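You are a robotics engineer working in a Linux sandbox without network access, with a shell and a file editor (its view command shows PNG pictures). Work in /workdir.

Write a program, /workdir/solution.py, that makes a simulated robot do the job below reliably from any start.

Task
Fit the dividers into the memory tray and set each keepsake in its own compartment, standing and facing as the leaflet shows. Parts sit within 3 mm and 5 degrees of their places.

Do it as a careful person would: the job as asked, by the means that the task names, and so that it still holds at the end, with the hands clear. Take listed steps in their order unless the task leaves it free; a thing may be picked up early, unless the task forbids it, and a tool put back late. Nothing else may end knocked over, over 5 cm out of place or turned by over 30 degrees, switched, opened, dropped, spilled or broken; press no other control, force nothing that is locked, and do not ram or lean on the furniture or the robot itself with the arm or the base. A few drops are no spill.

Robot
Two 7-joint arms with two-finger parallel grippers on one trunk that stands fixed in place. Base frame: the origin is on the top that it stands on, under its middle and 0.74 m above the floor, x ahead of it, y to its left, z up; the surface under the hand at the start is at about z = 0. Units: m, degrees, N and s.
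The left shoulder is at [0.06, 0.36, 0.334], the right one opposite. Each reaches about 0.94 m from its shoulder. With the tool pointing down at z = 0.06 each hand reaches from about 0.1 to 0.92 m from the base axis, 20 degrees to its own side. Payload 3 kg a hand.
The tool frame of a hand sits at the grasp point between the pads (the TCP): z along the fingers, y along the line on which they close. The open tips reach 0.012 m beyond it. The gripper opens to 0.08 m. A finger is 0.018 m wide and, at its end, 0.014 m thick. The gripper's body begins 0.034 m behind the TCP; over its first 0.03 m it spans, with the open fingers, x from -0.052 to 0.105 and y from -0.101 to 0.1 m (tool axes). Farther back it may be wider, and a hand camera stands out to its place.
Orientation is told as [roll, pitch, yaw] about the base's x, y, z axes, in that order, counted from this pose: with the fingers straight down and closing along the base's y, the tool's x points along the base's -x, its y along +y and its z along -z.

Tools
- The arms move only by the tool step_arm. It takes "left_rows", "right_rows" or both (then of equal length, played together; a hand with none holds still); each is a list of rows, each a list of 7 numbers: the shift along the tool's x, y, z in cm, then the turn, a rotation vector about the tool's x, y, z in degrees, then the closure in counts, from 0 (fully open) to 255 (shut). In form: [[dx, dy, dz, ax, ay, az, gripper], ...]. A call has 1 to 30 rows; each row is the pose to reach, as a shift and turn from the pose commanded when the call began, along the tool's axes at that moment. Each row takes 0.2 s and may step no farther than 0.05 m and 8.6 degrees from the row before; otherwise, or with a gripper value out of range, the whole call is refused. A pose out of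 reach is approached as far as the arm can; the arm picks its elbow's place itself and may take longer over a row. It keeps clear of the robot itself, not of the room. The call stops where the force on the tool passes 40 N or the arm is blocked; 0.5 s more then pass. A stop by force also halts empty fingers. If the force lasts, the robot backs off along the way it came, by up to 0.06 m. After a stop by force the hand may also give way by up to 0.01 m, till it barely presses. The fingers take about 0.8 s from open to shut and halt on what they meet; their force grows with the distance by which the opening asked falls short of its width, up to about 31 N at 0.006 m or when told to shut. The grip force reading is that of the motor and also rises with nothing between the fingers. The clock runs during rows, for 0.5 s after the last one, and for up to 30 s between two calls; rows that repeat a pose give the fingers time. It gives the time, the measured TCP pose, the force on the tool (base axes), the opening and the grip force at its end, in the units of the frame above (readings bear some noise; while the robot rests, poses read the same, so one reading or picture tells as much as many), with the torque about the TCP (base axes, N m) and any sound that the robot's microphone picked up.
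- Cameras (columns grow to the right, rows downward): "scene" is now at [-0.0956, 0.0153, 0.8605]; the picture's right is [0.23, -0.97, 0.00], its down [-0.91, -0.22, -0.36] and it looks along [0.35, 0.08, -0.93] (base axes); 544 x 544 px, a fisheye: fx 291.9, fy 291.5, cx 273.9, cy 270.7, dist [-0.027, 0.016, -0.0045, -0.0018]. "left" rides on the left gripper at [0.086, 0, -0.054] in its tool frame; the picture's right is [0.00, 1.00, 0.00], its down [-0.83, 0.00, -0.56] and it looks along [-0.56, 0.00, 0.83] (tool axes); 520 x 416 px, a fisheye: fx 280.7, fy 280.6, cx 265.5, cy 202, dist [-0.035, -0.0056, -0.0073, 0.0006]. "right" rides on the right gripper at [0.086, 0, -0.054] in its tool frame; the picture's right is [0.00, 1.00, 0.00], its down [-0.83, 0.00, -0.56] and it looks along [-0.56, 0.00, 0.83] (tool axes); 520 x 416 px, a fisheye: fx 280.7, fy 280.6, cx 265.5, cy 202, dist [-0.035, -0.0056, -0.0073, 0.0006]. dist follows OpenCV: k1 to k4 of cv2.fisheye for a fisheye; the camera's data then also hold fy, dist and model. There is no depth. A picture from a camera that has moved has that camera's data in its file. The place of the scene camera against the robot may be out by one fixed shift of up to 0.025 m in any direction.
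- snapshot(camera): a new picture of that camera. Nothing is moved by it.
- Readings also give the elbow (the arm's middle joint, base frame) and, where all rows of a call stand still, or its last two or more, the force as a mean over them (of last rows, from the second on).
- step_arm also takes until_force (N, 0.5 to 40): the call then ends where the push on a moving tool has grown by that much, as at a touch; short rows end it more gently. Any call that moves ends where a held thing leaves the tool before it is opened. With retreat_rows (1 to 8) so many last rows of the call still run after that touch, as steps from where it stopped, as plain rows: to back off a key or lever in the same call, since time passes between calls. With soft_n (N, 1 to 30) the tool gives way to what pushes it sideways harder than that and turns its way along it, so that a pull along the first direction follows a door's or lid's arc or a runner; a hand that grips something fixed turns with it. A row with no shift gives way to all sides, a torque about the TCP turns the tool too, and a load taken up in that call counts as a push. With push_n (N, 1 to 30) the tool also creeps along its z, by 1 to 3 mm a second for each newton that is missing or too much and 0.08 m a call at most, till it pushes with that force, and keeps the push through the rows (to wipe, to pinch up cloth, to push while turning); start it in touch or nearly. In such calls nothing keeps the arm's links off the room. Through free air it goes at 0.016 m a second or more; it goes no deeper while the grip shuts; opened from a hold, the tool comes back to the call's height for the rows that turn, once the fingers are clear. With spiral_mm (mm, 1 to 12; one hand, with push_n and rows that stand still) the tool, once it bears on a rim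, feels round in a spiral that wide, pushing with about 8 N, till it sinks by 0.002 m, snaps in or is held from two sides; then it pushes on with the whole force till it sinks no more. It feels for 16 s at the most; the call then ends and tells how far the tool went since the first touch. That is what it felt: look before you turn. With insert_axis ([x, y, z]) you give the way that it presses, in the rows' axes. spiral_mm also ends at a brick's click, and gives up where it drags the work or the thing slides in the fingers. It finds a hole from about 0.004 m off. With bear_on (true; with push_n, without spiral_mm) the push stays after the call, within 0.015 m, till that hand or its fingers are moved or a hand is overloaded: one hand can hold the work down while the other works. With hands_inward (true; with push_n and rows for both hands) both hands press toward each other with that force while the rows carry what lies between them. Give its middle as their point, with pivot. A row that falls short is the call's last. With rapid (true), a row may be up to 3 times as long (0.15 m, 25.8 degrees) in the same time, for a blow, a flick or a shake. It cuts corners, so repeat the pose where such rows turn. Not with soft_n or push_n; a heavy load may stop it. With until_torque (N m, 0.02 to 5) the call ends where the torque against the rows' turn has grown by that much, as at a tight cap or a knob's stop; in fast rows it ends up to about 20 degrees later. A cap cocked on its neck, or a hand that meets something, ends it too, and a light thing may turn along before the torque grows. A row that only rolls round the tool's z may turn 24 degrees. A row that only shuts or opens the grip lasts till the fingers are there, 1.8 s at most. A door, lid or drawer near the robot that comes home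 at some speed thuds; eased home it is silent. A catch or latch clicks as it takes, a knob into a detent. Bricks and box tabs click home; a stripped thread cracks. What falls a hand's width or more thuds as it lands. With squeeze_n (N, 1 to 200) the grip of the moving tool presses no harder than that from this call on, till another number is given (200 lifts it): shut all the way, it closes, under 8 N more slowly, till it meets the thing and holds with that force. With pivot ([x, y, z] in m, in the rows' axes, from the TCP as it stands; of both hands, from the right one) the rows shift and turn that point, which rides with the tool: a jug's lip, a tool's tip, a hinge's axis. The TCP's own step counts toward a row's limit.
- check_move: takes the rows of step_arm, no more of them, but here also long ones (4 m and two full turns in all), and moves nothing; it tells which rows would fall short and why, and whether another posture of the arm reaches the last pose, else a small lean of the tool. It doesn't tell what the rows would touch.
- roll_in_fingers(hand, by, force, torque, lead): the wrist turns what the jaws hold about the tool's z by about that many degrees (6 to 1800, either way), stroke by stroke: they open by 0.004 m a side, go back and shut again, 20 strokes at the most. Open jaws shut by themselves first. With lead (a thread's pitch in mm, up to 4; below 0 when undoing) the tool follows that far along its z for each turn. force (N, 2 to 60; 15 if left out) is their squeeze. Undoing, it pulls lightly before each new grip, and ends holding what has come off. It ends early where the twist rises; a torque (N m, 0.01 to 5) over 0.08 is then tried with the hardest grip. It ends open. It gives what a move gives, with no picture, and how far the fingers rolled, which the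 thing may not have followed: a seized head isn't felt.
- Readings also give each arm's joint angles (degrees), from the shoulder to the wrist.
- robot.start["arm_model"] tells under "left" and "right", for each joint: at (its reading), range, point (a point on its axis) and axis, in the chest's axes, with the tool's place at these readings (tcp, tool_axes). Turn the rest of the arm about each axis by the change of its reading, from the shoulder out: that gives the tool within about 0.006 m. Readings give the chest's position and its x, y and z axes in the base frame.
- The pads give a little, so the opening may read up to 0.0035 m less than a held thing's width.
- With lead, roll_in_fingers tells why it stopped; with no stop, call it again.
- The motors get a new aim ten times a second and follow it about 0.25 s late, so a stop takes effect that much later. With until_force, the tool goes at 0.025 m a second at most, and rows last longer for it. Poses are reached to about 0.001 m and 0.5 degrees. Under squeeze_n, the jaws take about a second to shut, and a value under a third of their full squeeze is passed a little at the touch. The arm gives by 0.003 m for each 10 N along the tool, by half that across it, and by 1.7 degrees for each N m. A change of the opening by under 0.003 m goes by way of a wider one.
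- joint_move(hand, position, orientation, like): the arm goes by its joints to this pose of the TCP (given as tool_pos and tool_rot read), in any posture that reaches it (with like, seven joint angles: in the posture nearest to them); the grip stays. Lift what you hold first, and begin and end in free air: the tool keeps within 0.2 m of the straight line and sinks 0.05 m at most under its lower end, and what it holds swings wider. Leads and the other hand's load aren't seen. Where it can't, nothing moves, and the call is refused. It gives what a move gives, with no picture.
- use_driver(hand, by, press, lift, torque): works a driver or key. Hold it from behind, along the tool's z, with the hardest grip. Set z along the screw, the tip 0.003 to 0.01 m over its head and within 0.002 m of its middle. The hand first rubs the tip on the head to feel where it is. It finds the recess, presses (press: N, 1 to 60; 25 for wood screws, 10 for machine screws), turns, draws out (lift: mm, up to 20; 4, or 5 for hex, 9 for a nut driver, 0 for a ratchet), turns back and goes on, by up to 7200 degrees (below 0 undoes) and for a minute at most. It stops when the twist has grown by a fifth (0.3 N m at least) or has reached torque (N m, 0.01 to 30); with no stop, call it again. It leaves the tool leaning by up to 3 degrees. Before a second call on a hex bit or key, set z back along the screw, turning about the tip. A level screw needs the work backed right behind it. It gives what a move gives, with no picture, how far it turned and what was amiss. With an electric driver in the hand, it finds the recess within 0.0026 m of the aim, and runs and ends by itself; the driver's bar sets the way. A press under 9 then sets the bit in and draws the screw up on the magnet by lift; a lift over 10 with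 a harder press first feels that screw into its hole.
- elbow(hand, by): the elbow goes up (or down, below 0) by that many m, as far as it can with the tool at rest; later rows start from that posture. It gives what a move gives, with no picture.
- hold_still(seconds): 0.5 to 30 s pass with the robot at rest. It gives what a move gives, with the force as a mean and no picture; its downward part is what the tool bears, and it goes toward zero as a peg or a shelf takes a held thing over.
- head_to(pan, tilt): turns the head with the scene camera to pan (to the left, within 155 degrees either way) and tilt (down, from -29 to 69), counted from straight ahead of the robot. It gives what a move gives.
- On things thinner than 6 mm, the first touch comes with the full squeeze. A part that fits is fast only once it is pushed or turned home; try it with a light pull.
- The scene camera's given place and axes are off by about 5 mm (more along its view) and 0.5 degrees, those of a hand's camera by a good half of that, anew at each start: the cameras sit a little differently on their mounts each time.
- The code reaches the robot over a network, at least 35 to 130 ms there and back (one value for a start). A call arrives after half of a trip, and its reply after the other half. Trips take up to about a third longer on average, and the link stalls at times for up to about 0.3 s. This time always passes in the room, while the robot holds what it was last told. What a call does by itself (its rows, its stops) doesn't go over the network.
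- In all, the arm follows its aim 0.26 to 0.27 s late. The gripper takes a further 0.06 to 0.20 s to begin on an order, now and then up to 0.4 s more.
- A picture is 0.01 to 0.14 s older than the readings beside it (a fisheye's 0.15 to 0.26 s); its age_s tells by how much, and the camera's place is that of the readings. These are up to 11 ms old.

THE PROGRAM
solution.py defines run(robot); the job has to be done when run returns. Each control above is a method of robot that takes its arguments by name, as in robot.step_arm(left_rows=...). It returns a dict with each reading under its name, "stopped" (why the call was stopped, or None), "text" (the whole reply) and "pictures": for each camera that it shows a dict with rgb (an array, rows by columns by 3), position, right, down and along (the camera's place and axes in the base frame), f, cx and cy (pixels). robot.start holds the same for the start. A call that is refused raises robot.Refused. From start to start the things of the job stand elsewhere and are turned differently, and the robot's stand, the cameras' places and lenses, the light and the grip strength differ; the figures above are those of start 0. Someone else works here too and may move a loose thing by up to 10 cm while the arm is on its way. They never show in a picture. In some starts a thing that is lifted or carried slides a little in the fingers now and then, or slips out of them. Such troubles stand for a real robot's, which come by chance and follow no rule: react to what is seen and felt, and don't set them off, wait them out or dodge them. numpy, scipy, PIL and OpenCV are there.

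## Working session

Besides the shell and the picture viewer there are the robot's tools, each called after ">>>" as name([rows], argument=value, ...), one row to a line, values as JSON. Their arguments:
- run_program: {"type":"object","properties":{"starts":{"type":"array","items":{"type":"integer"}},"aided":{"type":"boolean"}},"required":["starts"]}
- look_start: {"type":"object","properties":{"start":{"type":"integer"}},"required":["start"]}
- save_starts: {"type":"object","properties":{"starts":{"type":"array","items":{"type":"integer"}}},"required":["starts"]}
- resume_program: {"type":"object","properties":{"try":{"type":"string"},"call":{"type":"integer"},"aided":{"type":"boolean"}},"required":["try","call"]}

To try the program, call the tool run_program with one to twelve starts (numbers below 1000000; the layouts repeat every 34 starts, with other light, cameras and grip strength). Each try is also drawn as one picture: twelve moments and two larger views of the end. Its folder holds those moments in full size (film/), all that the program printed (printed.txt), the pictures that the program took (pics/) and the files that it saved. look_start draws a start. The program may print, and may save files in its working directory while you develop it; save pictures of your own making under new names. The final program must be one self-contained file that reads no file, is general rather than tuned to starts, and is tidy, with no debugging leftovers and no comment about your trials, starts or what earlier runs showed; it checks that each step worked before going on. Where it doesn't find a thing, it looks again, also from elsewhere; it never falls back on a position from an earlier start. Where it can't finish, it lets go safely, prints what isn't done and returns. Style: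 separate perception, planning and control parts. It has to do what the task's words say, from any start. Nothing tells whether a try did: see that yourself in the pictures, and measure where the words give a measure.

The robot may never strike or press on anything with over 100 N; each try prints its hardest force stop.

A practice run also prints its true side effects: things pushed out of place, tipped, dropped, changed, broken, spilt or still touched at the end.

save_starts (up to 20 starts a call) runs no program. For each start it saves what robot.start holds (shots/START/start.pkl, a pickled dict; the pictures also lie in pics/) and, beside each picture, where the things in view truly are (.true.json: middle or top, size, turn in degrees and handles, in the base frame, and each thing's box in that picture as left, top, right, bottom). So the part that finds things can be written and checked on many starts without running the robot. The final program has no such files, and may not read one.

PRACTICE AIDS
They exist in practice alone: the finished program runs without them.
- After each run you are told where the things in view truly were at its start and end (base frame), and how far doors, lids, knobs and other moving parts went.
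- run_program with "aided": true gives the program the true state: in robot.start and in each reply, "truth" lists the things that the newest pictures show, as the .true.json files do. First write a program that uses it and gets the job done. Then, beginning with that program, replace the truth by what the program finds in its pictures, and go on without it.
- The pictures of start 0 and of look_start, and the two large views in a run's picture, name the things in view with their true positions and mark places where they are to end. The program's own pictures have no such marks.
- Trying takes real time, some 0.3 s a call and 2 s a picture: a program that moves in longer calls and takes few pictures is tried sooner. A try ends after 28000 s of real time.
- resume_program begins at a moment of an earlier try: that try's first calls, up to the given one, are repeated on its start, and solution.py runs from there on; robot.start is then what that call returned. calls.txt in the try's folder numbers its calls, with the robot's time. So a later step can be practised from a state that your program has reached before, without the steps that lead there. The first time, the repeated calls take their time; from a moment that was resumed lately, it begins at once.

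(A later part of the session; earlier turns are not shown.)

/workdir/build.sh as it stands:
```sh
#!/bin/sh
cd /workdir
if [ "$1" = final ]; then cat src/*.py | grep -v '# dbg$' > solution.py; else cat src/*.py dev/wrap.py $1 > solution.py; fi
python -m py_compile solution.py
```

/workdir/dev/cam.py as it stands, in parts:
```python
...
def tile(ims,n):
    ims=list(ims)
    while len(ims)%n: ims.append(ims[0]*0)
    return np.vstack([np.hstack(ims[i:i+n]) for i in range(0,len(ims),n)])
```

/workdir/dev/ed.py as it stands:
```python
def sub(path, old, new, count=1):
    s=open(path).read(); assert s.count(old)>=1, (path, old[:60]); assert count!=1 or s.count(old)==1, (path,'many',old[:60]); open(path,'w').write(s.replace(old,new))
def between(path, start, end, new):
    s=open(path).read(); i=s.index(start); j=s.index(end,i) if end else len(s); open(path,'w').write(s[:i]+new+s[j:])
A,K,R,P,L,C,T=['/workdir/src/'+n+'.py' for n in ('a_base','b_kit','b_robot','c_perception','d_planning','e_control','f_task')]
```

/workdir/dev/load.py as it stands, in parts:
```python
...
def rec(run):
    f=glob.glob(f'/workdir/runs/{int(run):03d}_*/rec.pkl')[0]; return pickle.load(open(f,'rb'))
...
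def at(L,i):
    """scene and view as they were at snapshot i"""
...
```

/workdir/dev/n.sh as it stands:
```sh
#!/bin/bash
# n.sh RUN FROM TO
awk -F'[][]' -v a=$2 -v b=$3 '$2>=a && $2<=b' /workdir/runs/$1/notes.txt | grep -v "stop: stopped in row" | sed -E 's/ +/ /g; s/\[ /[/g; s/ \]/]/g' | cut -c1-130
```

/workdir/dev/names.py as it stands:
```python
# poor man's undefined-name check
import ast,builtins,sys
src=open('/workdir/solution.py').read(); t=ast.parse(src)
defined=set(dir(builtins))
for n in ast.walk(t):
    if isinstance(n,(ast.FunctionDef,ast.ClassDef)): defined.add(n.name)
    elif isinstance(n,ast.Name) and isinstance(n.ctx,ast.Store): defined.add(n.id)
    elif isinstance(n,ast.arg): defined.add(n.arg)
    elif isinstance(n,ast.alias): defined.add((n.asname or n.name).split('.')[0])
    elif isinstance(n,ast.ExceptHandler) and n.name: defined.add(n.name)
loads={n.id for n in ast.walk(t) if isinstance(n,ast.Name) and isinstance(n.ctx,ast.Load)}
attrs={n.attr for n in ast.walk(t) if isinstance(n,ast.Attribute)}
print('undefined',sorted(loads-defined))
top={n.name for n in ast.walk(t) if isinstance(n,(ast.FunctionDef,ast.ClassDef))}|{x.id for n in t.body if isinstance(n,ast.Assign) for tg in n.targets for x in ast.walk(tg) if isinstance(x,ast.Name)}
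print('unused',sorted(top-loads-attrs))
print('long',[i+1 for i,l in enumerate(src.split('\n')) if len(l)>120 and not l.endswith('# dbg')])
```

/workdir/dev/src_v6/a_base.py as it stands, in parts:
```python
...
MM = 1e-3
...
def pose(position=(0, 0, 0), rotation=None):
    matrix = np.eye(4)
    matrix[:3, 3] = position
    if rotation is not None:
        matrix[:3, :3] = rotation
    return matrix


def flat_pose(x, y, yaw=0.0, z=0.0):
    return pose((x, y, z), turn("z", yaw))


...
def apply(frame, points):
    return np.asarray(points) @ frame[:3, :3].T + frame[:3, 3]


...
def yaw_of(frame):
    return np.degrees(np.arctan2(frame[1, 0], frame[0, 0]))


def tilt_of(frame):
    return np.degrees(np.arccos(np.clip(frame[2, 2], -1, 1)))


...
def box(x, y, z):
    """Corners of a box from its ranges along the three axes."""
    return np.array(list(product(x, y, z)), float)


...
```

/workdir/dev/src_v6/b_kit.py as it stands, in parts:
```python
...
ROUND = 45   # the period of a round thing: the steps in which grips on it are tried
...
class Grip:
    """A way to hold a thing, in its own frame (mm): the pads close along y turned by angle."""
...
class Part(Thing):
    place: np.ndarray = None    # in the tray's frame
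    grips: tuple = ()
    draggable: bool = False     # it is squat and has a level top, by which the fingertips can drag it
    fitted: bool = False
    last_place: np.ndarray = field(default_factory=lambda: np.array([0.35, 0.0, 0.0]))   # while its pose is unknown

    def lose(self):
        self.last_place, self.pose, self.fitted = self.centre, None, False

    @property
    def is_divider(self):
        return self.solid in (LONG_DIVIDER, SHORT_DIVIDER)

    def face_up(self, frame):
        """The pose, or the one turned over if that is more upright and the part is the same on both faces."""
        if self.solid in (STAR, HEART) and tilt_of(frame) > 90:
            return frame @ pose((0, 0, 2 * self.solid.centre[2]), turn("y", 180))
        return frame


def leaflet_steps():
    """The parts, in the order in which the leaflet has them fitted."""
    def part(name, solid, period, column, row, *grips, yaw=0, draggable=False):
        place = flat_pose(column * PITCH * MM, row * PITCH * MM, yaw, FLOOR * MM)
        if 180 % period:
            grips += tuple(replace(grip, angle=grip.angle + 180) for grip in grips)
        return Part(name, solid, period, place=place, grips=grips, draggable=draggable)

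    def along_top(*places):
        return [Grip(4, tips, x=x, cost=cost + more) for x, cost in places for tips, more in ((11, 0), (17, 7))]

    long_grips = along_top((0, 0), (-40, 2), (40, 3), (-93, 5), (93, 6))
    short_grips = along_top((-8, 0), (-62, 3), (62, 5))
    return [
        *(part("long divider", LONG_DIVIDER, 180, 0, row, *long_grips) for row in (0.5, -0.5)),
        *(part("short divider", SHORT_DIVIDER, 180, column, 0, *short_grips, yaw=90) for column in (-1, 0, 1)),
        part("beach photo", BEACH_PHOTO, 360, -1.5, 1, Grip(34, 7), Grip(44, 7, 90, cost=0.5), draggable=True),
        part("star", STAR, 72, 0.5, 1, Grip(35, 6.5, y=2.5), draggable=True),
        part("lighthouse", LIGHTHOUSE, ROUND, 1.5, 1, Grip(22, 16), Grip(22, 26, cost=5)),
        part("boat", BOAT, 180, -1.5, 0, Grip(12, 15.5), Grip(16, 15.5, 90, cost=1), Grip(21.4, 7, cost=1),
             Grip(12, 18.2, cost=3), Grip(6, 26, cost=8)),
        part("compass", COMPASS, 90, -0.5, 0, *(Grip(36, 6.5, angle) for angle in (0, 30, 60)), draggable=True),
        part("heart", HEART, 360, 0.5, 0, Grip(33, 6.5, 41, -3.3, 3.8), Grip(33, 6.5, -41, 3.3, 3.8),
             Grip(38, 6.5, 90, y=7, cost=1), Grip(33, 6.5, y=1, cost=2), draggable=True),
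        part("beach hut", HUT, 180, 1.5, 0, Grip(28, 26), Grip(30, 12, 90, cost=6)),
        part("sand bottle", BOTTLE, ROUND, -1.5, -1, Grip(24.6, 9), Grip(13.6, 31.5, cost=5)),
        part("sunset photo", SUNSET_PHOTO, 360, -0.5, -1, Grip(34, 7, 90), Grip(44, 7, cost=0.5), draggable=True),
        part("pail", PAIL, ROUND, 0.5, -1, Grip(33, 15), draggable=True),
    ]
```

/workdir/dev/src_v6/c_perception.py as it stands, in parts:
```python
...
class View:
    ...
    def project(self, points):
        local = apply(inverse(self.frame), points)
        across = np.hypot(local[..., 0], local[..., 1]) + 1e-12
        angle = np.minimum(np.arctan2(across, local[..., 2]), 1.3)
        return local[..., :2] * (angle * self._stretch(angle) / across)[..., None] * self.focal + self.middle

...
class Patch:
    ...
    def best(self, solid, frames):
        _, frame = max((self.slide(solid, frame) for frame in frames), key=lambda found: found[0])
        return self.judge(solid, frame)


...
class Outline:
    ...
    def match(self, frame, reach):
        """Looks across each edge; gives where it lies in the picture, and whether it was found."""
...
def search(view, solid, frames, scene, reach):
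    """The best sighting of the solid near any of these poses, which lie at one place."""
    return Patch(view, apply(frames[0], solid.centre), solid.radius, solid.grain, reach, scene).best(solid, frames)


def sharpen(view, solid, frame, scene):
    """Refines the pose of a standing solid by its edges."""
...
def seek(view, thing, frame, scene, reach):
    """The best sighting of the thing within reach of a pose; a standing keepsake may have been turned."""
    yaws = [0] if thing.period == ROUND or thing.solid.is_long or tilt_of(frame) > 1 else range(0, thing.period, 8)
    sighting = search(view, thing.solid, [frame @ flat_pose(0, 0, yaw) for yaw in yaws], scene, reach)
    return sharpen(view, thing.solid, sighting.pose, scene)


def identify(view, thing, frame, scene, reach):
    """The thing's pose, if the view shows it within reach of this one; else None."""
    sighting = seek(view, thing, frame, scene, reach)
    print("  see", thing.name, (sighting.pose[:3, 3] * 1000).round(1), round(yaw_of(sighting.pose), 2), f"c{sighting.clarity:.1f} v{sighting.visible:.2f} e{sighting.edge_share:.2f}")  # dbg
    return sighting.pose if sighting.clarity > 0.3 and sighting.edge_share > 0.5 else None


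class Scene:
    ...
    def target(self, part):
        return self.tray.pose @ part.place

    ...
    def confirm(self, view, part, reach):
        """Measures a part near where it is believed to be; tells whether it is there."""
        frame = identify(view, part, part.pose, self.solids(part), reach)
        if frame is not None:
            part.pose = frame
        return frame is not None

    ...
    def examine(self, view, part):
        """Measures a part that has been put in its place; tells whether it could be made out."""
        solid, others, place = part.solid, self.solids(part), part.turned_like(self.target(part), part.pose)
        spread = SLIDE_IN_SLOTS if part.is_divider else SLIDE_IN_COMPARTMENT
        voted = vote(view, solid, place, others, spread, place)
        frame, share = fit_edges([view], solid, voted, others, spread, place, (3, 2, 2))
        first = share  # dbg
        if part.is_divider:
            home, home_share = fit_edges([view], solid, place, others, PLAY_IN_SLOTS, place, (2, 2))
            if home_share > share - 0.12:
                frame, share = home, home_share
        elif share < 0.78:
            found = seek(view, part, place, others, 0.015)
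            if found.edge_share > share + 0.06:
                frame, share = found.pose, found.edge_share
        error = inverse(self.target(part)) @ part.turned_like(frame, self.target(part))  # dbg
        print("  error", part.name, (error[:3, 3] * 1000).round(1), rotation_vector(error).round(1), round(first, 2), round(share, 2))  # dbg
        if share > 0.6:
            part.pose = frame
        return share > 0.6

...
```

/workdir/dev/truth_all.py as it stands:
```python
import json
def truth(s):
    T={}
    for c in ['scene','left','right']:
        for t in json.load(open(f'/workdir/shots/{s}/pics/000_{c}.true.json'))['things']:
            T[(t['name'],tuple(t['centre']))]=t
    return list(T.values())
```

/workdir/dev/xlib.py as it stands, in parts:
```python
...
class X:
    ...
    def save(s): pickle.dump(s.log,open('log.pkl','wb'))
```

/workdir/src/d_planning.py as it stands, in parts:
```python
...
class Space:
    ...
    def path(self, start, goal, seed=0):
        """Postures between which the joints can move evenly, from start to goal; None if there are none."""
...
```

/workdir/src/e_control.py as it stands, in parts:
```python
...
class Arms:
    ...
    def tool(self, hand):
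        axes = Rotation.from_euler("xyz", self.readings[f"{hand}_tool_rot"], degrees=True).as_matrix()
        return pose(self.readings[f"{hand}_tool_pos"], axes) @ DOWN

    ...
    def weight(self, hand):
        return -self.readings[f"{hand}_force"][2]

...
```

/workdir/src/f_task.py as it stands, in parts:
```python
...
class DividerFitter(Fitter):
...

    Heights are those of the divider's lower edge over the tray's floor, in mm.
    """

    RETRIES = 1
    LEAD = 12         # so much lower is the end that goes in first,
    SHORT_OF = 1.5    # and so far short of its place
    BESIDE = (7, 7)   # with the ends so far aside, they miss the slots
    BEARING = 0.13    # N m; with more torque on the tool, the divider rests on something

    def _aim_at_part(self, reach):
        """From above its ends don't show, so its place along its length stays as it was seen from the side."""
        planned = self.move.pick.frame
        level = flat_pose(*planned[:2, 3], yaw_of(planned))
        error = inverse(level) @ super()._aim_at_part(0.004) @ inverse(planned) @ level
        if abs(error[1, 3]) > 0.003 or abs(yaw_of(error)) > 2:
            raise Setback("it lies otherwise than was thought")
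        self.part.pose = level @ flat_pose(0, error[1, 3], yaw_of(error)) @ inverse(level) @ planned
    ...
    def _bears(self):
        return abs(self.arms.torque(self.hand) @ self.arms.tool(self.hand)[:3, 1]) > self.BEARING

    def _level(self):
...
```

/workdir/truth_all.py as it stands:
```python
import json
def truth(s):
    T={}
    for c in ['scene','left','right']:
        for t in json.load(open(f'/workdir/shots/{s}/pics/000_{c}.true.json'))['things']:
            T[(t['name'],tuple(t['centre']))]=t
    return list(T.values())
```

View /workdir/pics/m.png

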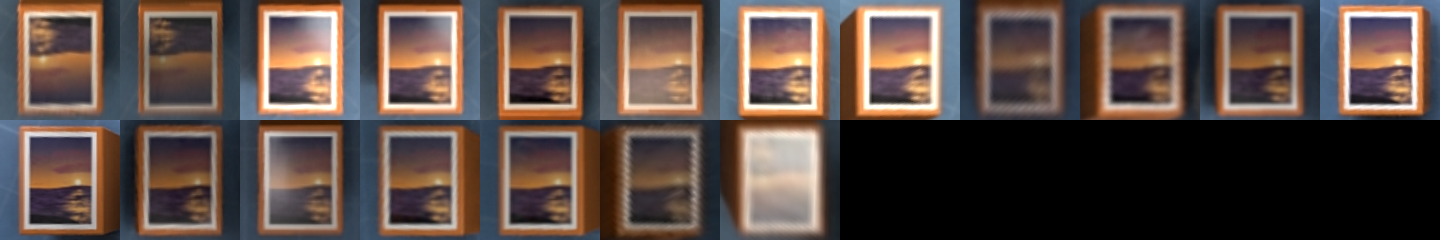

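```bash
cd /workdir && export OMP_NUM_THREADS=1 OPENBLAS_NUM_THREADS=1 && cat > dev/t_flip2.py <<'E'
exec(open('/workdir/dev/load.py').read())
import re
out={'sunset photo':[],'beach photo':[]}
for d in sorted(glob.glob('/workdir/runs/0[12]*')):
    if not os.path.exists(d+'/rec.pkl') or 'photo' not in open(d+'/notes.txt').read(): continue
    try: L=pickle.load(open(d+'/rec.pkl','rb'))
    except Exception: continue
    for line in open(d+'/notes.txt'):
        m=re.match(r'\[(\d+)\]\s+see (\w+ photo) \[(.*)\] (\S+) c(\S+) v(\S+) e(\S+)',line)
        e=re.match(r'\[(\d+)\]\s+error (\w+ photo) \[(.*?)\] \[(.*?)\] (\S+) (\S+)',line)
        k=m or e
        if not k or L[int(k[1])][0]!='snapshot' or 'belief' not in L[int(k[1])][2]: continue
        i=int(k[1]); x,y,z=map(float,k[3].split())
        try: sc,v=at(L,i)
        except Exception: break
        p=[q for q in sc.parts if q.name==k[2]][0]
        if m:
            if z>1 or float(m[5])<1 or float(m[7])<.5: continue
            f=flat_pose(x*MM,y*MM,float(m[4]))
        else:
            if float(e[6])<.6: continue
            f=sc.target(p)@flat_pose(x*MM,y*MM,float(e[4].split()[2]))
        g=np.mgrid[24:-24:-0.8,-24:24:0.8]; P=apply(f,np.stack([g[1],g[0],g[0]*0+17.8],-1).reshape(-1,3)*MM)
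        px=v.project(P).reshape(60,60,2).astype(np.float32)
        out[k[2]].append((os.path.basename(d),i,f,cv2.remap(v.rgb.astype(np.float32),px[...,0],px[...,1],cv2.INTER_LINEAR)))
    del L
pickle.dump(out,open('/tmp/photos.pkl','wb'))
print({k:len(v) for k,v in out.items()})
ims=[np.clip(t[3]*1.2,0,255).astype(np.uint8) for k in out for t in out[k][:150]]
save('m',tile(ims,25))
E
python dev/t_flip2.py; sed -n '/^class View/,/^class Patch/p' src/c_perception.py; sed -n '/^def locate/,/^def seek/p' src/c_perception.py | head -60
```

```text
{'sunset photo': 64, 'beach photo': 35}
class View:
    """One picture, with the camera's geometry and what the robot hides in it."""

    def __init__(self, picture, camera, table, balls, tool=None, opening=0.0):
        self.rgb = picture["rgb"].astype(np.float32)
        self.camera, self.table, self.balls, self.tool = camera, table, balls, tool
        self.focal = np.array([picture["f"], picture["fy"]])
        self.middle = np.array([picture["cx"], picture["cy"]])
        self.distortion = np.array(picture["dist"])
        axes = np.column_stack([picture[name] for name in ("right", "down", "along")])
        place = picture["position"] if tool is None else apply(tool, CAMERA_PLACE)
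        self.given = pose(place, Rotation.from_matrix(axes).as_matrix())
        self.screens = [(STAND, np.eye(4))]
        if tool is not None:
            self.screens += [(outline, tool @ pose((0, side * opening / 2, 0)))
                             for side, outline in FINGER_OUTLINES.items()]
        self.light = self._measure_light()

    @property
    def frame(self):
        return pose(self.camera.shift) @ self.given @ self.camera.mount_error

    @property
    def origin(self):
        return self.frame[:3, 3]

    def _measure_light(self):
        """The light at each pixel, as told by the mat round it."""
        stride = int(np.clip(0.005 * self.focal[0] / self.origin[2], 2, 8))
        pixels, seen = self.grid(stride), self.rgb[::stride, ::stride]
        red, green, blue = np.moveaxis(seen, -1, 0)
        mat = (blue < 250) & (blue > 1.25 * red) & (green > 1.08 * red) & (blue > 1.05 * green)
        mat &= (self.usable(pixels) & self.table.holds(self.ground(pixels))).reshape(mat.shape)
        if mat.sum() > 150:
            self.camera.tint = np.median(seen[mat], axis=0) / COLOURS[MAT]
        weight = mat[..., None].astype(np.float32).repeat(3, axis=-1)
        nearby = ((cv2.GaussianBlur(weight * seen, (0, 0), 8) + 0.02 * self.camera.tint * COLOURS[MAT])
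                  / (cv2.GaussianBlur(weight, (0, 0), 8) + 0.02))
        even = cv2.medianBlur(np.where(weight > 0, seen, nearby).round().astype(np.uint8), 17)
        return cv2.resize(even, self.rgb.shape[1::-1]).clip(1) / COLOURS[MAT]

    def _stretch(self, angle):
        return 1 + np.polyval([*self.distortion[::-1], 0], angle ** 2)

    def pixel_size(self, point):
        return np.linalg.norm(point - self.origin) / self.focal[0]

    def grid(self, stride):
        rows, columns = np.mgrid[0:self.rgb.shape[0]:stride, 0:self.rgb.shape[1]:stride]
        return np.column_stack([columns.ravel(), rows.ravel()]).astype(float)

    def project(self, points):
        local = apply(inverse(self.frame), points)
        across = np.hypot(local[..., 0], local[..., 1]) + 1e-12
        angle = np.minimum(np.arctan2(across, local[..., 2]), 1.3)
        return local[..., :2] * (angle * self._stretch(angle) / across)[..., None] * self.focal + self.middle

    def rays(self, pixels):
        flat = (pixels - self.middle) / self.focal
        angle = radius = np.minimum(np.linalg.norm(flat, axis=-1, keepdims=True), 1.2)
        for _ in range(5):
            angle = radius / self._stretch(angle)
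        return np.concatenate([unit(flat) * np.sin(angle), np.cos(angle)], axis=-1) @ self.frame[:3, :3].T

    def ground(self, pixels, height=0.0):
        """Where the pixels' rays come down to a height."""
        rays = self.rays(pixels)
        return self.origin + rays * (height - self.origin[2]) / np.minimum(rays[..., 2:], -1e-3)

    def usable(self, pixels):
        """Which pixels lie in the picture and are not hidden by the robot's body."""
        size = np.array(self.rgb.shape[1::-1])
        good = np.all((pixels > 2) & (pixels < size - 3), axis=-1)
        good &= np.linalg.norm((pixels - self.middle) / self.focal, axis=-1) < 0.93
        rays = self.rays(pixels)
        if self.tool is not None:
            local = rays @ self.tool[:3, :3]
            good &= np.degrees(np.arctan2(-local[:, 0], local[:, 2])) < 70
        offsets = self.balls[:, :3] - self.origin
        along = rays @ offsets.T
        inside = self.balls[:, 3] ** 2 + along ** 2 - (offsets ** 2).sum(axis=1)
        entry = self.origin[2] + (along - np.sqrt(inside.clip(0))) * rays[:, 2:]
        return good & ~np.any((inside > 0) & (along > 0) & (entry > 0.015), axis=1)

    def colours(self, pixels):
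        flat = pixels.reshape(-1, 2).astype(np.float32)
        rows = np.resize(flat, (len(flat) // 1024 + 1, 1024, 2))
        values = cv2.remap(self.rgb, rows, None, cv2.INTER_LINEAR, borderMode=cv2.BORDER_REPLICATE)
        return values.reshape(-1, 3)[:len(flat)].reshape(*pixels.shape[:-1], 3)

    def trace(self, pixels, scene):
        """Distance, paint and normal of what the pixels should show of (solid, pose) pairs."""
        rays, ground = self.rays(pixels), self.ground(pixels)
        depth = np.linalg.norm(ground - self.origin, axis=1)
        paint = np.where(self.table.holds(ground), MAT, HIDDEN)
        normal = np.tile([0.0, 0.0, 1.0], (len(rays), 1))
        for solid, frame in [*scene, *self.screens]:
            distance, face = solid.cast(apply(inverse(frame), self.origin), rays @ frame[:3, :3])
            nearer = distance < depth
            depth[nearer], paint[nearer] = distance[nearer], solid.paints[face[nearer]]
            normal[nearer] = solid.planes[face[nearer], :3] @ frame[:3, :3].T
        return depth, paint, normal

    def paint_costs(self, pixels, paints=slice(None)):
        """How badly each paint, lit more or less, explains each pixel's colour."""
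        colours = self.colours(pixels)
        columns, rows = np.clip(pixels.astype(int), 0, np.array(self.rgb.shape[1::-1]) - 1).T
        lit = COLOURS[paints] * self.light[rows, columns, None]
        weighted = lit * np.where(colours < 250, 1, 0.02)[:, None]
        gain = (np.einsum("npc,nc->np", weighted, colours) + 1) / (np.einsum("npc,npc->np", weighted, lit) + 1)
        hue = np.linalg.norm(colours[:, None] - np.minimum(gain[..., None] * lit, 255), axis=-1)
        hue /= 3 + 0.05 * np.linalg.norm(colours, axis=-1, keepdims=True)
        is_mat = np.arange(len(COLOURS))[paints] == MAT
        shade = np.where(is_mat, np.log(gain) / np.where(gain > 1, 0.18, 0.4), np.log(gain / 0.9) / 0.6)
        return np.minimum(((hue * np.where(is_mat, 1.8, 1)) ** 2 + shade ** 2) / 2, MISFIT)


class Patch:
def locate(views, part, spot, scene):
    """The part's pose, however it lies, if the views show it near a spot in the first of them; else None."""
    def sighting(guess, spread):
        frame, share = fit_edges(views, solid, guess, scene, spread, guess, (4, 3, 2, 2))
        judged = [patch.judge(solid, frame) for patch in patches]
        return Sighting(frame, *np.mean([(one.evidence, one.clarity, one.visible) for one in judged], axis=0), share)

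    solid = part.solid
    tumbling = TUMBLING_OF_LONG if solid.is_long else TUMBLING
    patches = [Patch(view, spot[:3, 3], solid.radius, solid.grain, solid.radius + 0.02, scene) for view in views]
    best = max(sighting(part.face_up(guess), tumbling) for guess in guess_poses(patches, solid, spot, scene))
    for view in views:
        best = max(best, sighting(vote(view, solid, best.pose, scene, tumbling, best.pose), tumbling))
    if tilt_of(best.pose) < 25:
        x, y, z = apply(best.pose, solid.centre) - turn("z", yaw_of(best.pose)) @ solid.centre
        level = min(LEVELS, key=lambda height: abs(height - z))
        standing = sighting(sharpen(views[-1], solid, flat_pose(x, y, yaw_of(best.pose), level), scene).pose,
                            SLIDE_ON_TABLE)
        best = standing if standing.merit > 0.85 * best.merit else best
    print("  locate", part.name, (apply(best.pose, solid.centre) * 1000).round(1), round(yaw_of(best.pose)), "tilt", round(tilt_of(best.pose)), f"c{best.clarity:.1f} v{best.visible:.2f} e{best.edge_share:.2f}", len(views))  # dbg
    return best.pose if best.clarity > 0.3 and best.edge_share > (0.45 if best.clarity > 2 else 0.6) else None


class Held:
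    """A part in the fingers. Its edges as they looked when it was gripped show how it has slid since."""

    def __init__(self, view, solid, frame, scene):
        self.solid, tool = solid, view.tool
        before = frame  # dbg
        frame, _ = fit_edges([view], solid, frame, scene, GRIPPING, flat_pose(0, 0, yaw_of(tool)), (4, 2.5, 2))
        print("  ref", ((frame - before)[:3, 3] @ tool[:3, :3] * 1000).round(1), round(wrap(yaw_of(frame) - yaw_of(before)), 1))  # dbg
        self.pose = inverse(tool) @ frame
        self.first = self.pose  # dbg
        outline = Outline(view, self.solid, frame, scene)
        pixels, found = outline.match(frame, 2)
        misses = np.sum((pixels - view.project(apply(frame, outline.points))) * outline.across, axis=1)
        self.bias = np.zeros(len(self.solid.edge_points))
        self.bias[outline.index] = misses * found

    def measure(self, view, scene):
        """Brings the part's pose in the tool's frame up to date; tells whether it could be made out."""
        tool, solid = view.tool, self.solid
        best = fit_edges([view], solid, tool @ self.pose, scene, SETTLING, tool, (2, 2), bias=self.bias)
        shares = [round(best[1], 2)]  # dbg
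        for scale in (1, 2.5, 1):
            voted = vote(view, solid, best[0], scene, scale * SLIDE_IN_FINGERS, tool, tool[:3, 3])
            slid = fit_edges([view], solid, voted, scene, 2 * SETTLING, tool, (3, 2, 2), bias=self.bias)
            best = slid if slid[1] > best[1] + 0.06 else best
            shares.append(round(slid[1], 2))  # dbg
            if best[1] > 0.75:
                break
        self.pose = inverse(tool) @ best[0]
        print("  held", ((apply(self.pose, solid.centre) - apply(self.first, solid.centre)) * 1000).round(1), rotation_vector(self.pose @ inverse(self.first)).round(1), *shares)  # dbg
        return best[1] > 0.3


def find_spots(view, scene, height=0.012):
    """The middles of spots on the table that are neither mat nor explained by the scene."""
    stride = 1 if view.tool is None else 2
    pixels, shape = view.grid(stride), view.rgb[::stride, ::stride].shape[:2]
```

View /workdir/pics/m.png

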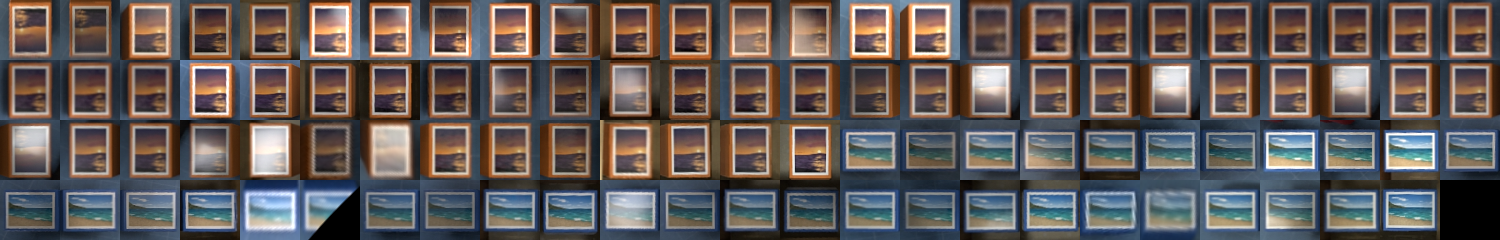

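```bash
cd /workdir && cat > /tmp/q.py <<'E'
import pickle,numpy as np
np.set_printoptions(linewidth=200,suppress=True)
o=pickle.load(open('/tmp/photos.pkl','rb'))
Y,X=np.mgrid[24:-24:-0.8,-24:24:0.8]
for k,(lo,hi,w) in {'sunset photo':(3,7,10),'beach photo':(-11,-8,13)}.items():
    im=np.array([t[3] for t in o[k]]); W=im[...,0]-im[...,2]
    print(k,'profile',np.median(W[:,:,np.abs(X[0])<10].mean(2),0)[6:55:2].round(), Y[6:55:2,0][[0,-1]])
    a=(Y>lo)&(Y<hi)&(np.abs(X)<w); b=(-Y>lo)&(-Y<hi)&(np.abs(X)<w)
    print((W[:,a].mean(1)-W[:,b].mean(1)).round())
E
python /tmp/q.py; grep -n "seek(\|sharpen(\|identify(" src/*.py | cut -c1-150; sed -n '/^def search/,/^def guess/p' src/c_perception.py | head -50
```

```text
sunset photo profile [ 31.   0. -10.  -8.  -1.   9.  17.  24.  31.  37.  51.  69.  77.  75.  34.   9.   7.  11.  17.  24.  15.  11.   8.   6.  34.] [ 19.2 -19.2]
[-26. -17.  30.  29.  27.  36.  33.  16.  45.  23.  35.  30.  14.   8.  40.  46.  10.  20.  23.  23.  26.  26.  24.  26.  26.  23.  25.  23.  40.  34.  30.  29.  24.  18.  17.  14.  22.  25.  26.
  17.  27. -21.  28.  27. -19.  29.  30. -19.  30.  26. -19.  28.  25.  15.  10.  17. -10.  29.  26.  21.  18.  31.  28.  30.]
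beach photo profile [-20. -21. -45. -15. -11. -55. -50. -41. -42. -30. -21. -28. -40. -41. -40. -32.  -2.  29.  38.  38.  20. -10. -45. -18. -15.] [ 19.2 -19.2]
[102.  62.  98.  82.  93.  86.  73. 130.  95. 147.  92.  68.  96.  72. 109.  91.  74.  75.  58.  98. 102.  48.  68.  84.  70.  93.  67.  83. 113.  94.  64. 114.  82. 103. 116.]
src/c_perception.py:389:def sharpen(view, solid, frame, scene):
src/c_perception.py:453:        standing = sighting(sharpen(views[-1], solid, flat_pose(x, y, yaw_of(best.pose), level), scene).pose,
src/c_perception.py:524:def seek(view, thing, frame, scene, reach):
src/c_perception.py:528:    return sharpen(view, thing.solid, sighting.pose, scene)
src/c_perception.py:531:def identify(view, thing, frame, scene, reach):
src/c_perception.py:533:    sighting = seek(view, thing, frame, scene, reach)
src/c_perception.py:603:        frame = identify(view, part, part.pose, self.solids(part), reach)
src/c_perception.py:613:            found = sharpen(view, TRAY, search(view, TRAY, [self.tray.pose], others, 0.02).pose, others)
src/c_perception.py:625:        frame = sharpen(view, thing.solid, thing.pose, self.solids(thing)).pose
src/c_perception.py:641:            found = seek(view, part, place, others, 0.015)
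src/c_perception.py:664:        self.tray.pose = sharpen(view, TRAY, tray.pose, self.solids()).pose
src/c_perception.py:670:        self.holder.pose = sharpen(view, LOADED_HOLDER, holder.pose, self.solids()).pose
src/c_perception.py:720:                frame = identify(view, part, frame, others, 0.004) if sighting.visible > 0.6 else None
def search(view, solid, frames, scene, reach):
    """The best sighting of the solid near any of these poses, which lie at one place."""
    return Patch(view, apply(frames[0], solid.centre), solid.radius, solid.grain, reach, scene).best(solid, frames)


def sharpen(view, solid, frame, scene):
    """Refines the pose of a standing solid by its edges."""
    slack = max(1.5 * solid.grain, view.pixel_size(frame[:3, 3]))
    frame = vote(view, solid, frame, scene, np.array([slack, slack, 0, 0, 0, slack / solid.radius]))
    frame, share = fit_edges([view], solid, frame, scene, reaches=(3, 2, 2))
    sharp = Patch(view, apply(frame, solid.centre), solid.radius, solid.grain, 0, scene).judge(solid, frame)
    sharp.edge_share = share
    return sharp


def guess_poses(patches, solid, spot, scene):
```

```bash
cd /workdir/dev && python - <<'E'
from ed import *
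sub(K,'''    fitted: bool = False
''','''    warm_patch: np.ndarray = None   # points of a photo's print that are warmer in colour than those opposite
    fitted: bool = False
''')
sub(K,"yaw=0, draggable=False):","yaw=0, **traits):")
sub(K,"place=place, grips=grips, draggable=draggable)","place=place, grips=grips, **traits)")
sub(K,'''Grip(34, 7), Grip(44, 7, 90, cost=0.5), draggable=True),''','''Grip(34, 7), Grip(44, 7, 90, cost=0.5), draggable=True,
             warm_patch=box(range(-12, 13, 2), (-11, -9.5, -8), [17.8]) * MM),''')
sub(K,'''Grip(34, 7, 90), Grip(44, 7, cost=0.5), draggable=True),''','''Grip(34, 7, 90), Grip(44, 7, cost=0.5), draggable=True,
             warm_patch=box(range(-2, 11), (4, 5.5, 7), [17.8]) * MM),''')
sub(P,'''def guess_poses(''','''def right_way_round(views, part, frame, expected):
    """The pose of a part, turned by half if it is a photo whose print shows so; in doubt, as expected."""
    def warmth(way):
        colours = np.array([view.colours(view.project(apply(way, part.warm_patch))) for view in views])
        return np.mean(colours @ (1, 0, -1)) + 3 * way[:3, 0] @ expected[:3, 0]

    return frame if part.warm_patch is None else max(frame, frame @ flat_pose(0, 0, 180), key=warmth)


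def guess_poses(''')
sub(P,'''        best = standing if standing.merit > 0.85 * best.merit else best
''','''        best = standing if standing.merit > 0.85 * best.merit else best
        best.pose = right_way_round(views, part, best.pose, best.pose)
''')
between(P,"def seek(","def identify(",'''def seek(view, part, frame, scene, reach):
    """The best sighting of the part within reach of a pose; a standing keepsake may have been turned."""
    yaws = [0] if part.period == ROUND or part.is_divider or tilt_of(frame) > 1 else range(0, part.period, 8)
    rough = search(view, part.solid, [frame @ flat_pose(0, 0, yaw) for yaw in yaws], scene, reach)
    sighting = sharpen(view, part.solid, rough.pose, scene)
    return replace(sighting, pose=right_way_round([view], part, sighting.pose, frame))


''')
between(P,"def identify(","    return sighting.pose if sighting.clarity",'''def identify(view, part, frame, scene, reach):
    """The part's pose, if the view shows it within reach of this one; else None."""
    sighting = seek(view, part, frame, scene, reach)
    print("  see", part.name, (sighting.pose[:3, 3] * 1000).round(1), round(yaw_of(sighting.pose), 2), f"c{sighting.clarity:.1f} v{sighting.visible:.2f} e{sighting.edge_share:.2f}")  # dbg
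''')
sub(P,'''                frame, share = found.pose, found.edge_share
        error =''','''                frame, share = found.pose, found.edge_share
        frame = right_way_round([view], part, frame, place)
        error =''')
sub(T,'''        return abs(self.arms.torque(self.hand) @ self.arms.tool(self.hand)[:3, 1]) > self.BEARING
''','''        """Whether the divider rests on something."""
        torque = self.arms.torque(self.hand) @ self.arms.tool(self.hand)[:3, 1]
        return abs(torque) > 0.13 or self.arms.weight(self.hand) < -4
''')
sub(T,'''    BEARING = 0.13    # N m; with more torque on the tool, the divider rests on something
''','')
E
cd .. && export OMP_NUM_THREADS=1 OPENBLAS_NUM_THREADS=1 && cat > /tmp/f.py <<'E'
exec(open('/workdir/dev/load.py').read())
for run,ids in (('027_start102',(270,273,301)),('028_start148',(669,672,676,683)),('028_start152',(36,43,621))):
    L=pickle.load(open(f'/workdir/runs/{run}/rec.pkl','rb'))
    for i in ids:
        sc,v=at(L,i); p=[q for q in sc.parts if q.name=='sunset photo'][0]
        if p.pose is not None: print(run,i,round(yaw_of(p.pose)),end=''); sc.confirm(v,p,0.01)
L=pickle.load(open(f'/workdir/runs/028_start152/rec.pkl','rb'))
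for i in (689,693): print(L[i][2]['text'][:200], L[i-2][2]['left_joint angles'],L[i-2][2]['right_joint angles'])
L=pickle.load(open(f'/workdir/runs/028_start147/rec.pkl','rb'))
for i in (506,): print(L[i][2]['text'][:200], L[i-2][2]['left_joint angles'],L[i-2][2]['right_joint angles'])
L=pickle.load(open(f'/workdir/runs/028_start148/rec.pkl','rb'))
for i in range(405,428):
    n,k,r=L[i]; print(i,n,np.round(k.get('like',[])),r[:200] if isinstance(r,str) else (r.get('right_joint angles'),r.get('right_tool_pos'),r.get('left_joint angles',[0])[0]))
print(L[468][2])
E
python /tmp/f.py; dev/n.sh 028_start152 680 720 | cut -c1-150;  dev/n.sh 028_start148 395 415 | cut -c1-150
```

```text
027_start102 270 24  see sunset photo [  45.  -185.5    0. ] -149.76 c3.6 v1.00 e0.90
027_start102 273 30  see sunset photo [  44.9 -185.4    0. ] -149.62 c3.8 v1.00 e0.87
027_start102 301 -162  see sunset photo [  65.5 -133.7    0. ] -161.94 c3.7 v1.00 e0.96
028_start148 669 -67  see sunset photo [390.3  56.4   0. ] -66.48 c3.7 v1.00 e0.95
028_start148 672 -66  see sunset photo [390.1  56.6   0. ] -66.61 c2.6 v1.00 e0.72
028_start148 676 113  see sunset photo [390.2  56.4   0. ] -66.63 c3.7 v1.00 e0.94
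028_start148 683 -67  see sunset photo [390.4  55.8   0. ] -66.59 c2.6 v1.00 e0.84
028_start152 36 0  see sunset photo [ 432.  -387.8   -0. ] -0.79 c3.6 v0.66 e0.87
028_start152 43 -1  see sunset photo [ 433.1 -386.    -0. ] -1.47 c2.5 v1.00 e0.83
028_start152 621 179  see sunset photo [ 432.6 -387.2    0. ] -1.02 c3.9 v1.00 e0.89
right hand would fall short: row 3 (row 3: the arm would meet the robot's body; short by 0.015 m and 1.0 degrees; another posture of the arm reaches the last pose) [0.3, -29.9, -0.2, 90.0, 0.0, 120.0, -0.1] [-75.4, 36.4, 98.3, 164.4, -44.3, 67.2, 25.0]
right hand would fall short: row 3 (row 3: the arm would meet the robot's body; short by 0.015 m and 1.0 degrees; another posture of the arm reaches the last pose) [0.3, -29.9, -0.1, 90.0, 0.0, 119.9, -0.1] [-92.9, 62.2, 88.5, 164.3, -54.4, 76.0, 59.7]
right hand would fall short: row 2, 3 (row 2: the arm would meet the robot's body; short by 0.004 m and 0.0 degrees; no clear posture reaches the last pose from here; it does with the tool turned by [ [77.0, -50.0, 0.3, 90.0, 0.6, 139.9, -2.3] [79.5, 26.9, 0.3, 120.4, 0.2, 32.6, 2.5]
405 check_move [] (None, None, 0)
406 step_arm [] ([73.8, 22.5, -43.3, 150.2, -129.3, -19.9, 4.0], [0.2698, -0.1699, 0.0525], 0.2)
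407 snapshot [] (None, None, 0)
408 step_arm [] ([73.8, 22.5, -43.3, 150.2, -129.3, -19.9, 4.0], [0.2698, -0.1699, 0.0525], 0.2)
409 step_arm [] ([73.4, 22.9, -42.7, 149.9, -128.8, -19.9, 3.8], [0.2708, -0.1683, 0.0511], 0.2)
410 step_arm [] ([62.0, 24.6, -32.4, 150.6, -122.1, -15.2, -4.7], [0.2705, -0.1687, 0.0266], 0.2)
411 step_arm [] ([62.3, 24.4, -32.7, 150.7, -122.3, -15.3, -4.6], [0.2702, -0.1686, 0.0275], 0.2)
412 snapshot [] (None, None, 0)
413 step_arm [] ([73.8, 23.0, -43.1, 150.0, -128.6, -20.0, 3.6], [0.2706, -0.1678, 0.0512], 0.2)
414 step_arm [] ([91.6, 17.6, -58.2, 148.2, -145.0, -26.5, 14.6], [0.2686, -0.1677, 0.1017], 0.2)
415 joint_move [ 84.  22. -39. 136. -97.  -5. -25.] refused: it found no way there; nothing moved
416 step_arm [] ([93.3, 28.0, -47.2, 127.8, -122.3, -11.3, 6.3], [0.3618, 0.0426, 0.105], 0.2)
417 joint_move [ 85.  29. -32. 122. -81.   5. -31.] refused: it found no way there; nothing moved
418 step_arm [] ([110.4, 52.7, -64.4, 108.0, -112.1, -22.0, 19.6], [0.382, 0.1586, 0.1224], 0.2)
419 joint_move [ 90.  41. -32. 109. -56.   8. -43.] refused: it found no way there; nothing moved
420 step_arm [] ([102.6, 70.4, -61.5, 74.0, -137.4, -32.9, 65.4], [0.3936, 0.2394, 0.1005], 0.2)
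421 joint_move [100.  51. -59.  89. -91. -22.  67.] ([99.1, 50.1, -58.1, 87.7, -93.8, -21.3, 69.5], [0.4043, 0.3147, 0.2416], 0.2)
422 joint_move [ 86.  40. -31.  99. -45.   9.  71.] refused: it found no way there; nothing moved
423 step_arm [] ([82.2, 38.9, -27.0, 98.6, -51.3, 10.6, 74.9], [0.4366, 0.3025, 0.1957], 0.2)
424 joint_move [ 72.  30.  -4. 111.   3.  39.  73.] ([71.4, 29.9, -3.1, 111.0, 2.4, 39.1, 73.7], [0.2895, 0.219, 0.1135], 0.2)
425 step_arm [] ([71.5, 30.0, -3.2, 111.1, 2.3, 39.0, 73.7], [0.2896, 0.2192, 0.1134], 0.2)
426 snapshot [] (None, None, 0)
427 check_move [] (None, None, 0)
refused: it found no way there; nothing moved
[680] gripped 0.0317 0.033 [1.7 -0.9 2.1]
[681] ref [-0.4 0.3 -0.2] 0.2
[688] tray [283.3 -241.8] -90.82 0.86
[688] held [1.7 0.2 -0.7] [0. 5.2 -1.1] 0.56 0.69 0.67 0.71
[689] pail: the arm can't reach there
[692] tray [284. -242.3] -90.85 0.86
[692] held [-0. 0.3 -0.5] [0.1 2.5 -1.8] 0.51 0.76
[693] pail: the arm can't reach there
[704] pail left 4.8 True 33 [0. 0. 27.] 0 0 0
[710] see pail [381.6 82.9 0.] 50.65 c4.3 v1.00 e0.85
[713] see pail [377.7 78.7 0.] 49.21 c-4.9 v1.00 e0.05
[713] pail: it isn't where it was
[717] suspects [(333, 15, 3.7)]
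[395] down 0.0 [0.2 0.5 -0.1]
[399] tray [381.7 208.5] -6.8 0.86
[399] error lighthouse [-1. 1.3 0.] [0. 0. 0.] 0.88 0.88
[399] boat right 6.9 True 12 [0. 0. 28.] 0 0 0
[404] see boat [270. -168.8 0.] -20.42 c2.9 v1.00 e0.77
[407] see boat [270.4 -168.9 0.] -20.07 c3.3 v1.00 e0.80
[411] gripped 0.0112 0.012 [-0.3 -0.2 0.]
[412] ref [-1.2 0.3 -0.] -0.1
[415] joint_move refused [91.6 17.6 -58.2 148.2 -145. -26.5 14.6] [84. 22. -39. 136. -97. -5. -25.]
```

```bash
cd /workdir && ./build.sh && python dev/names.py | head -2
```

```text
undefined []
unused ['__getattr__', '__gt__', '__init__']
```

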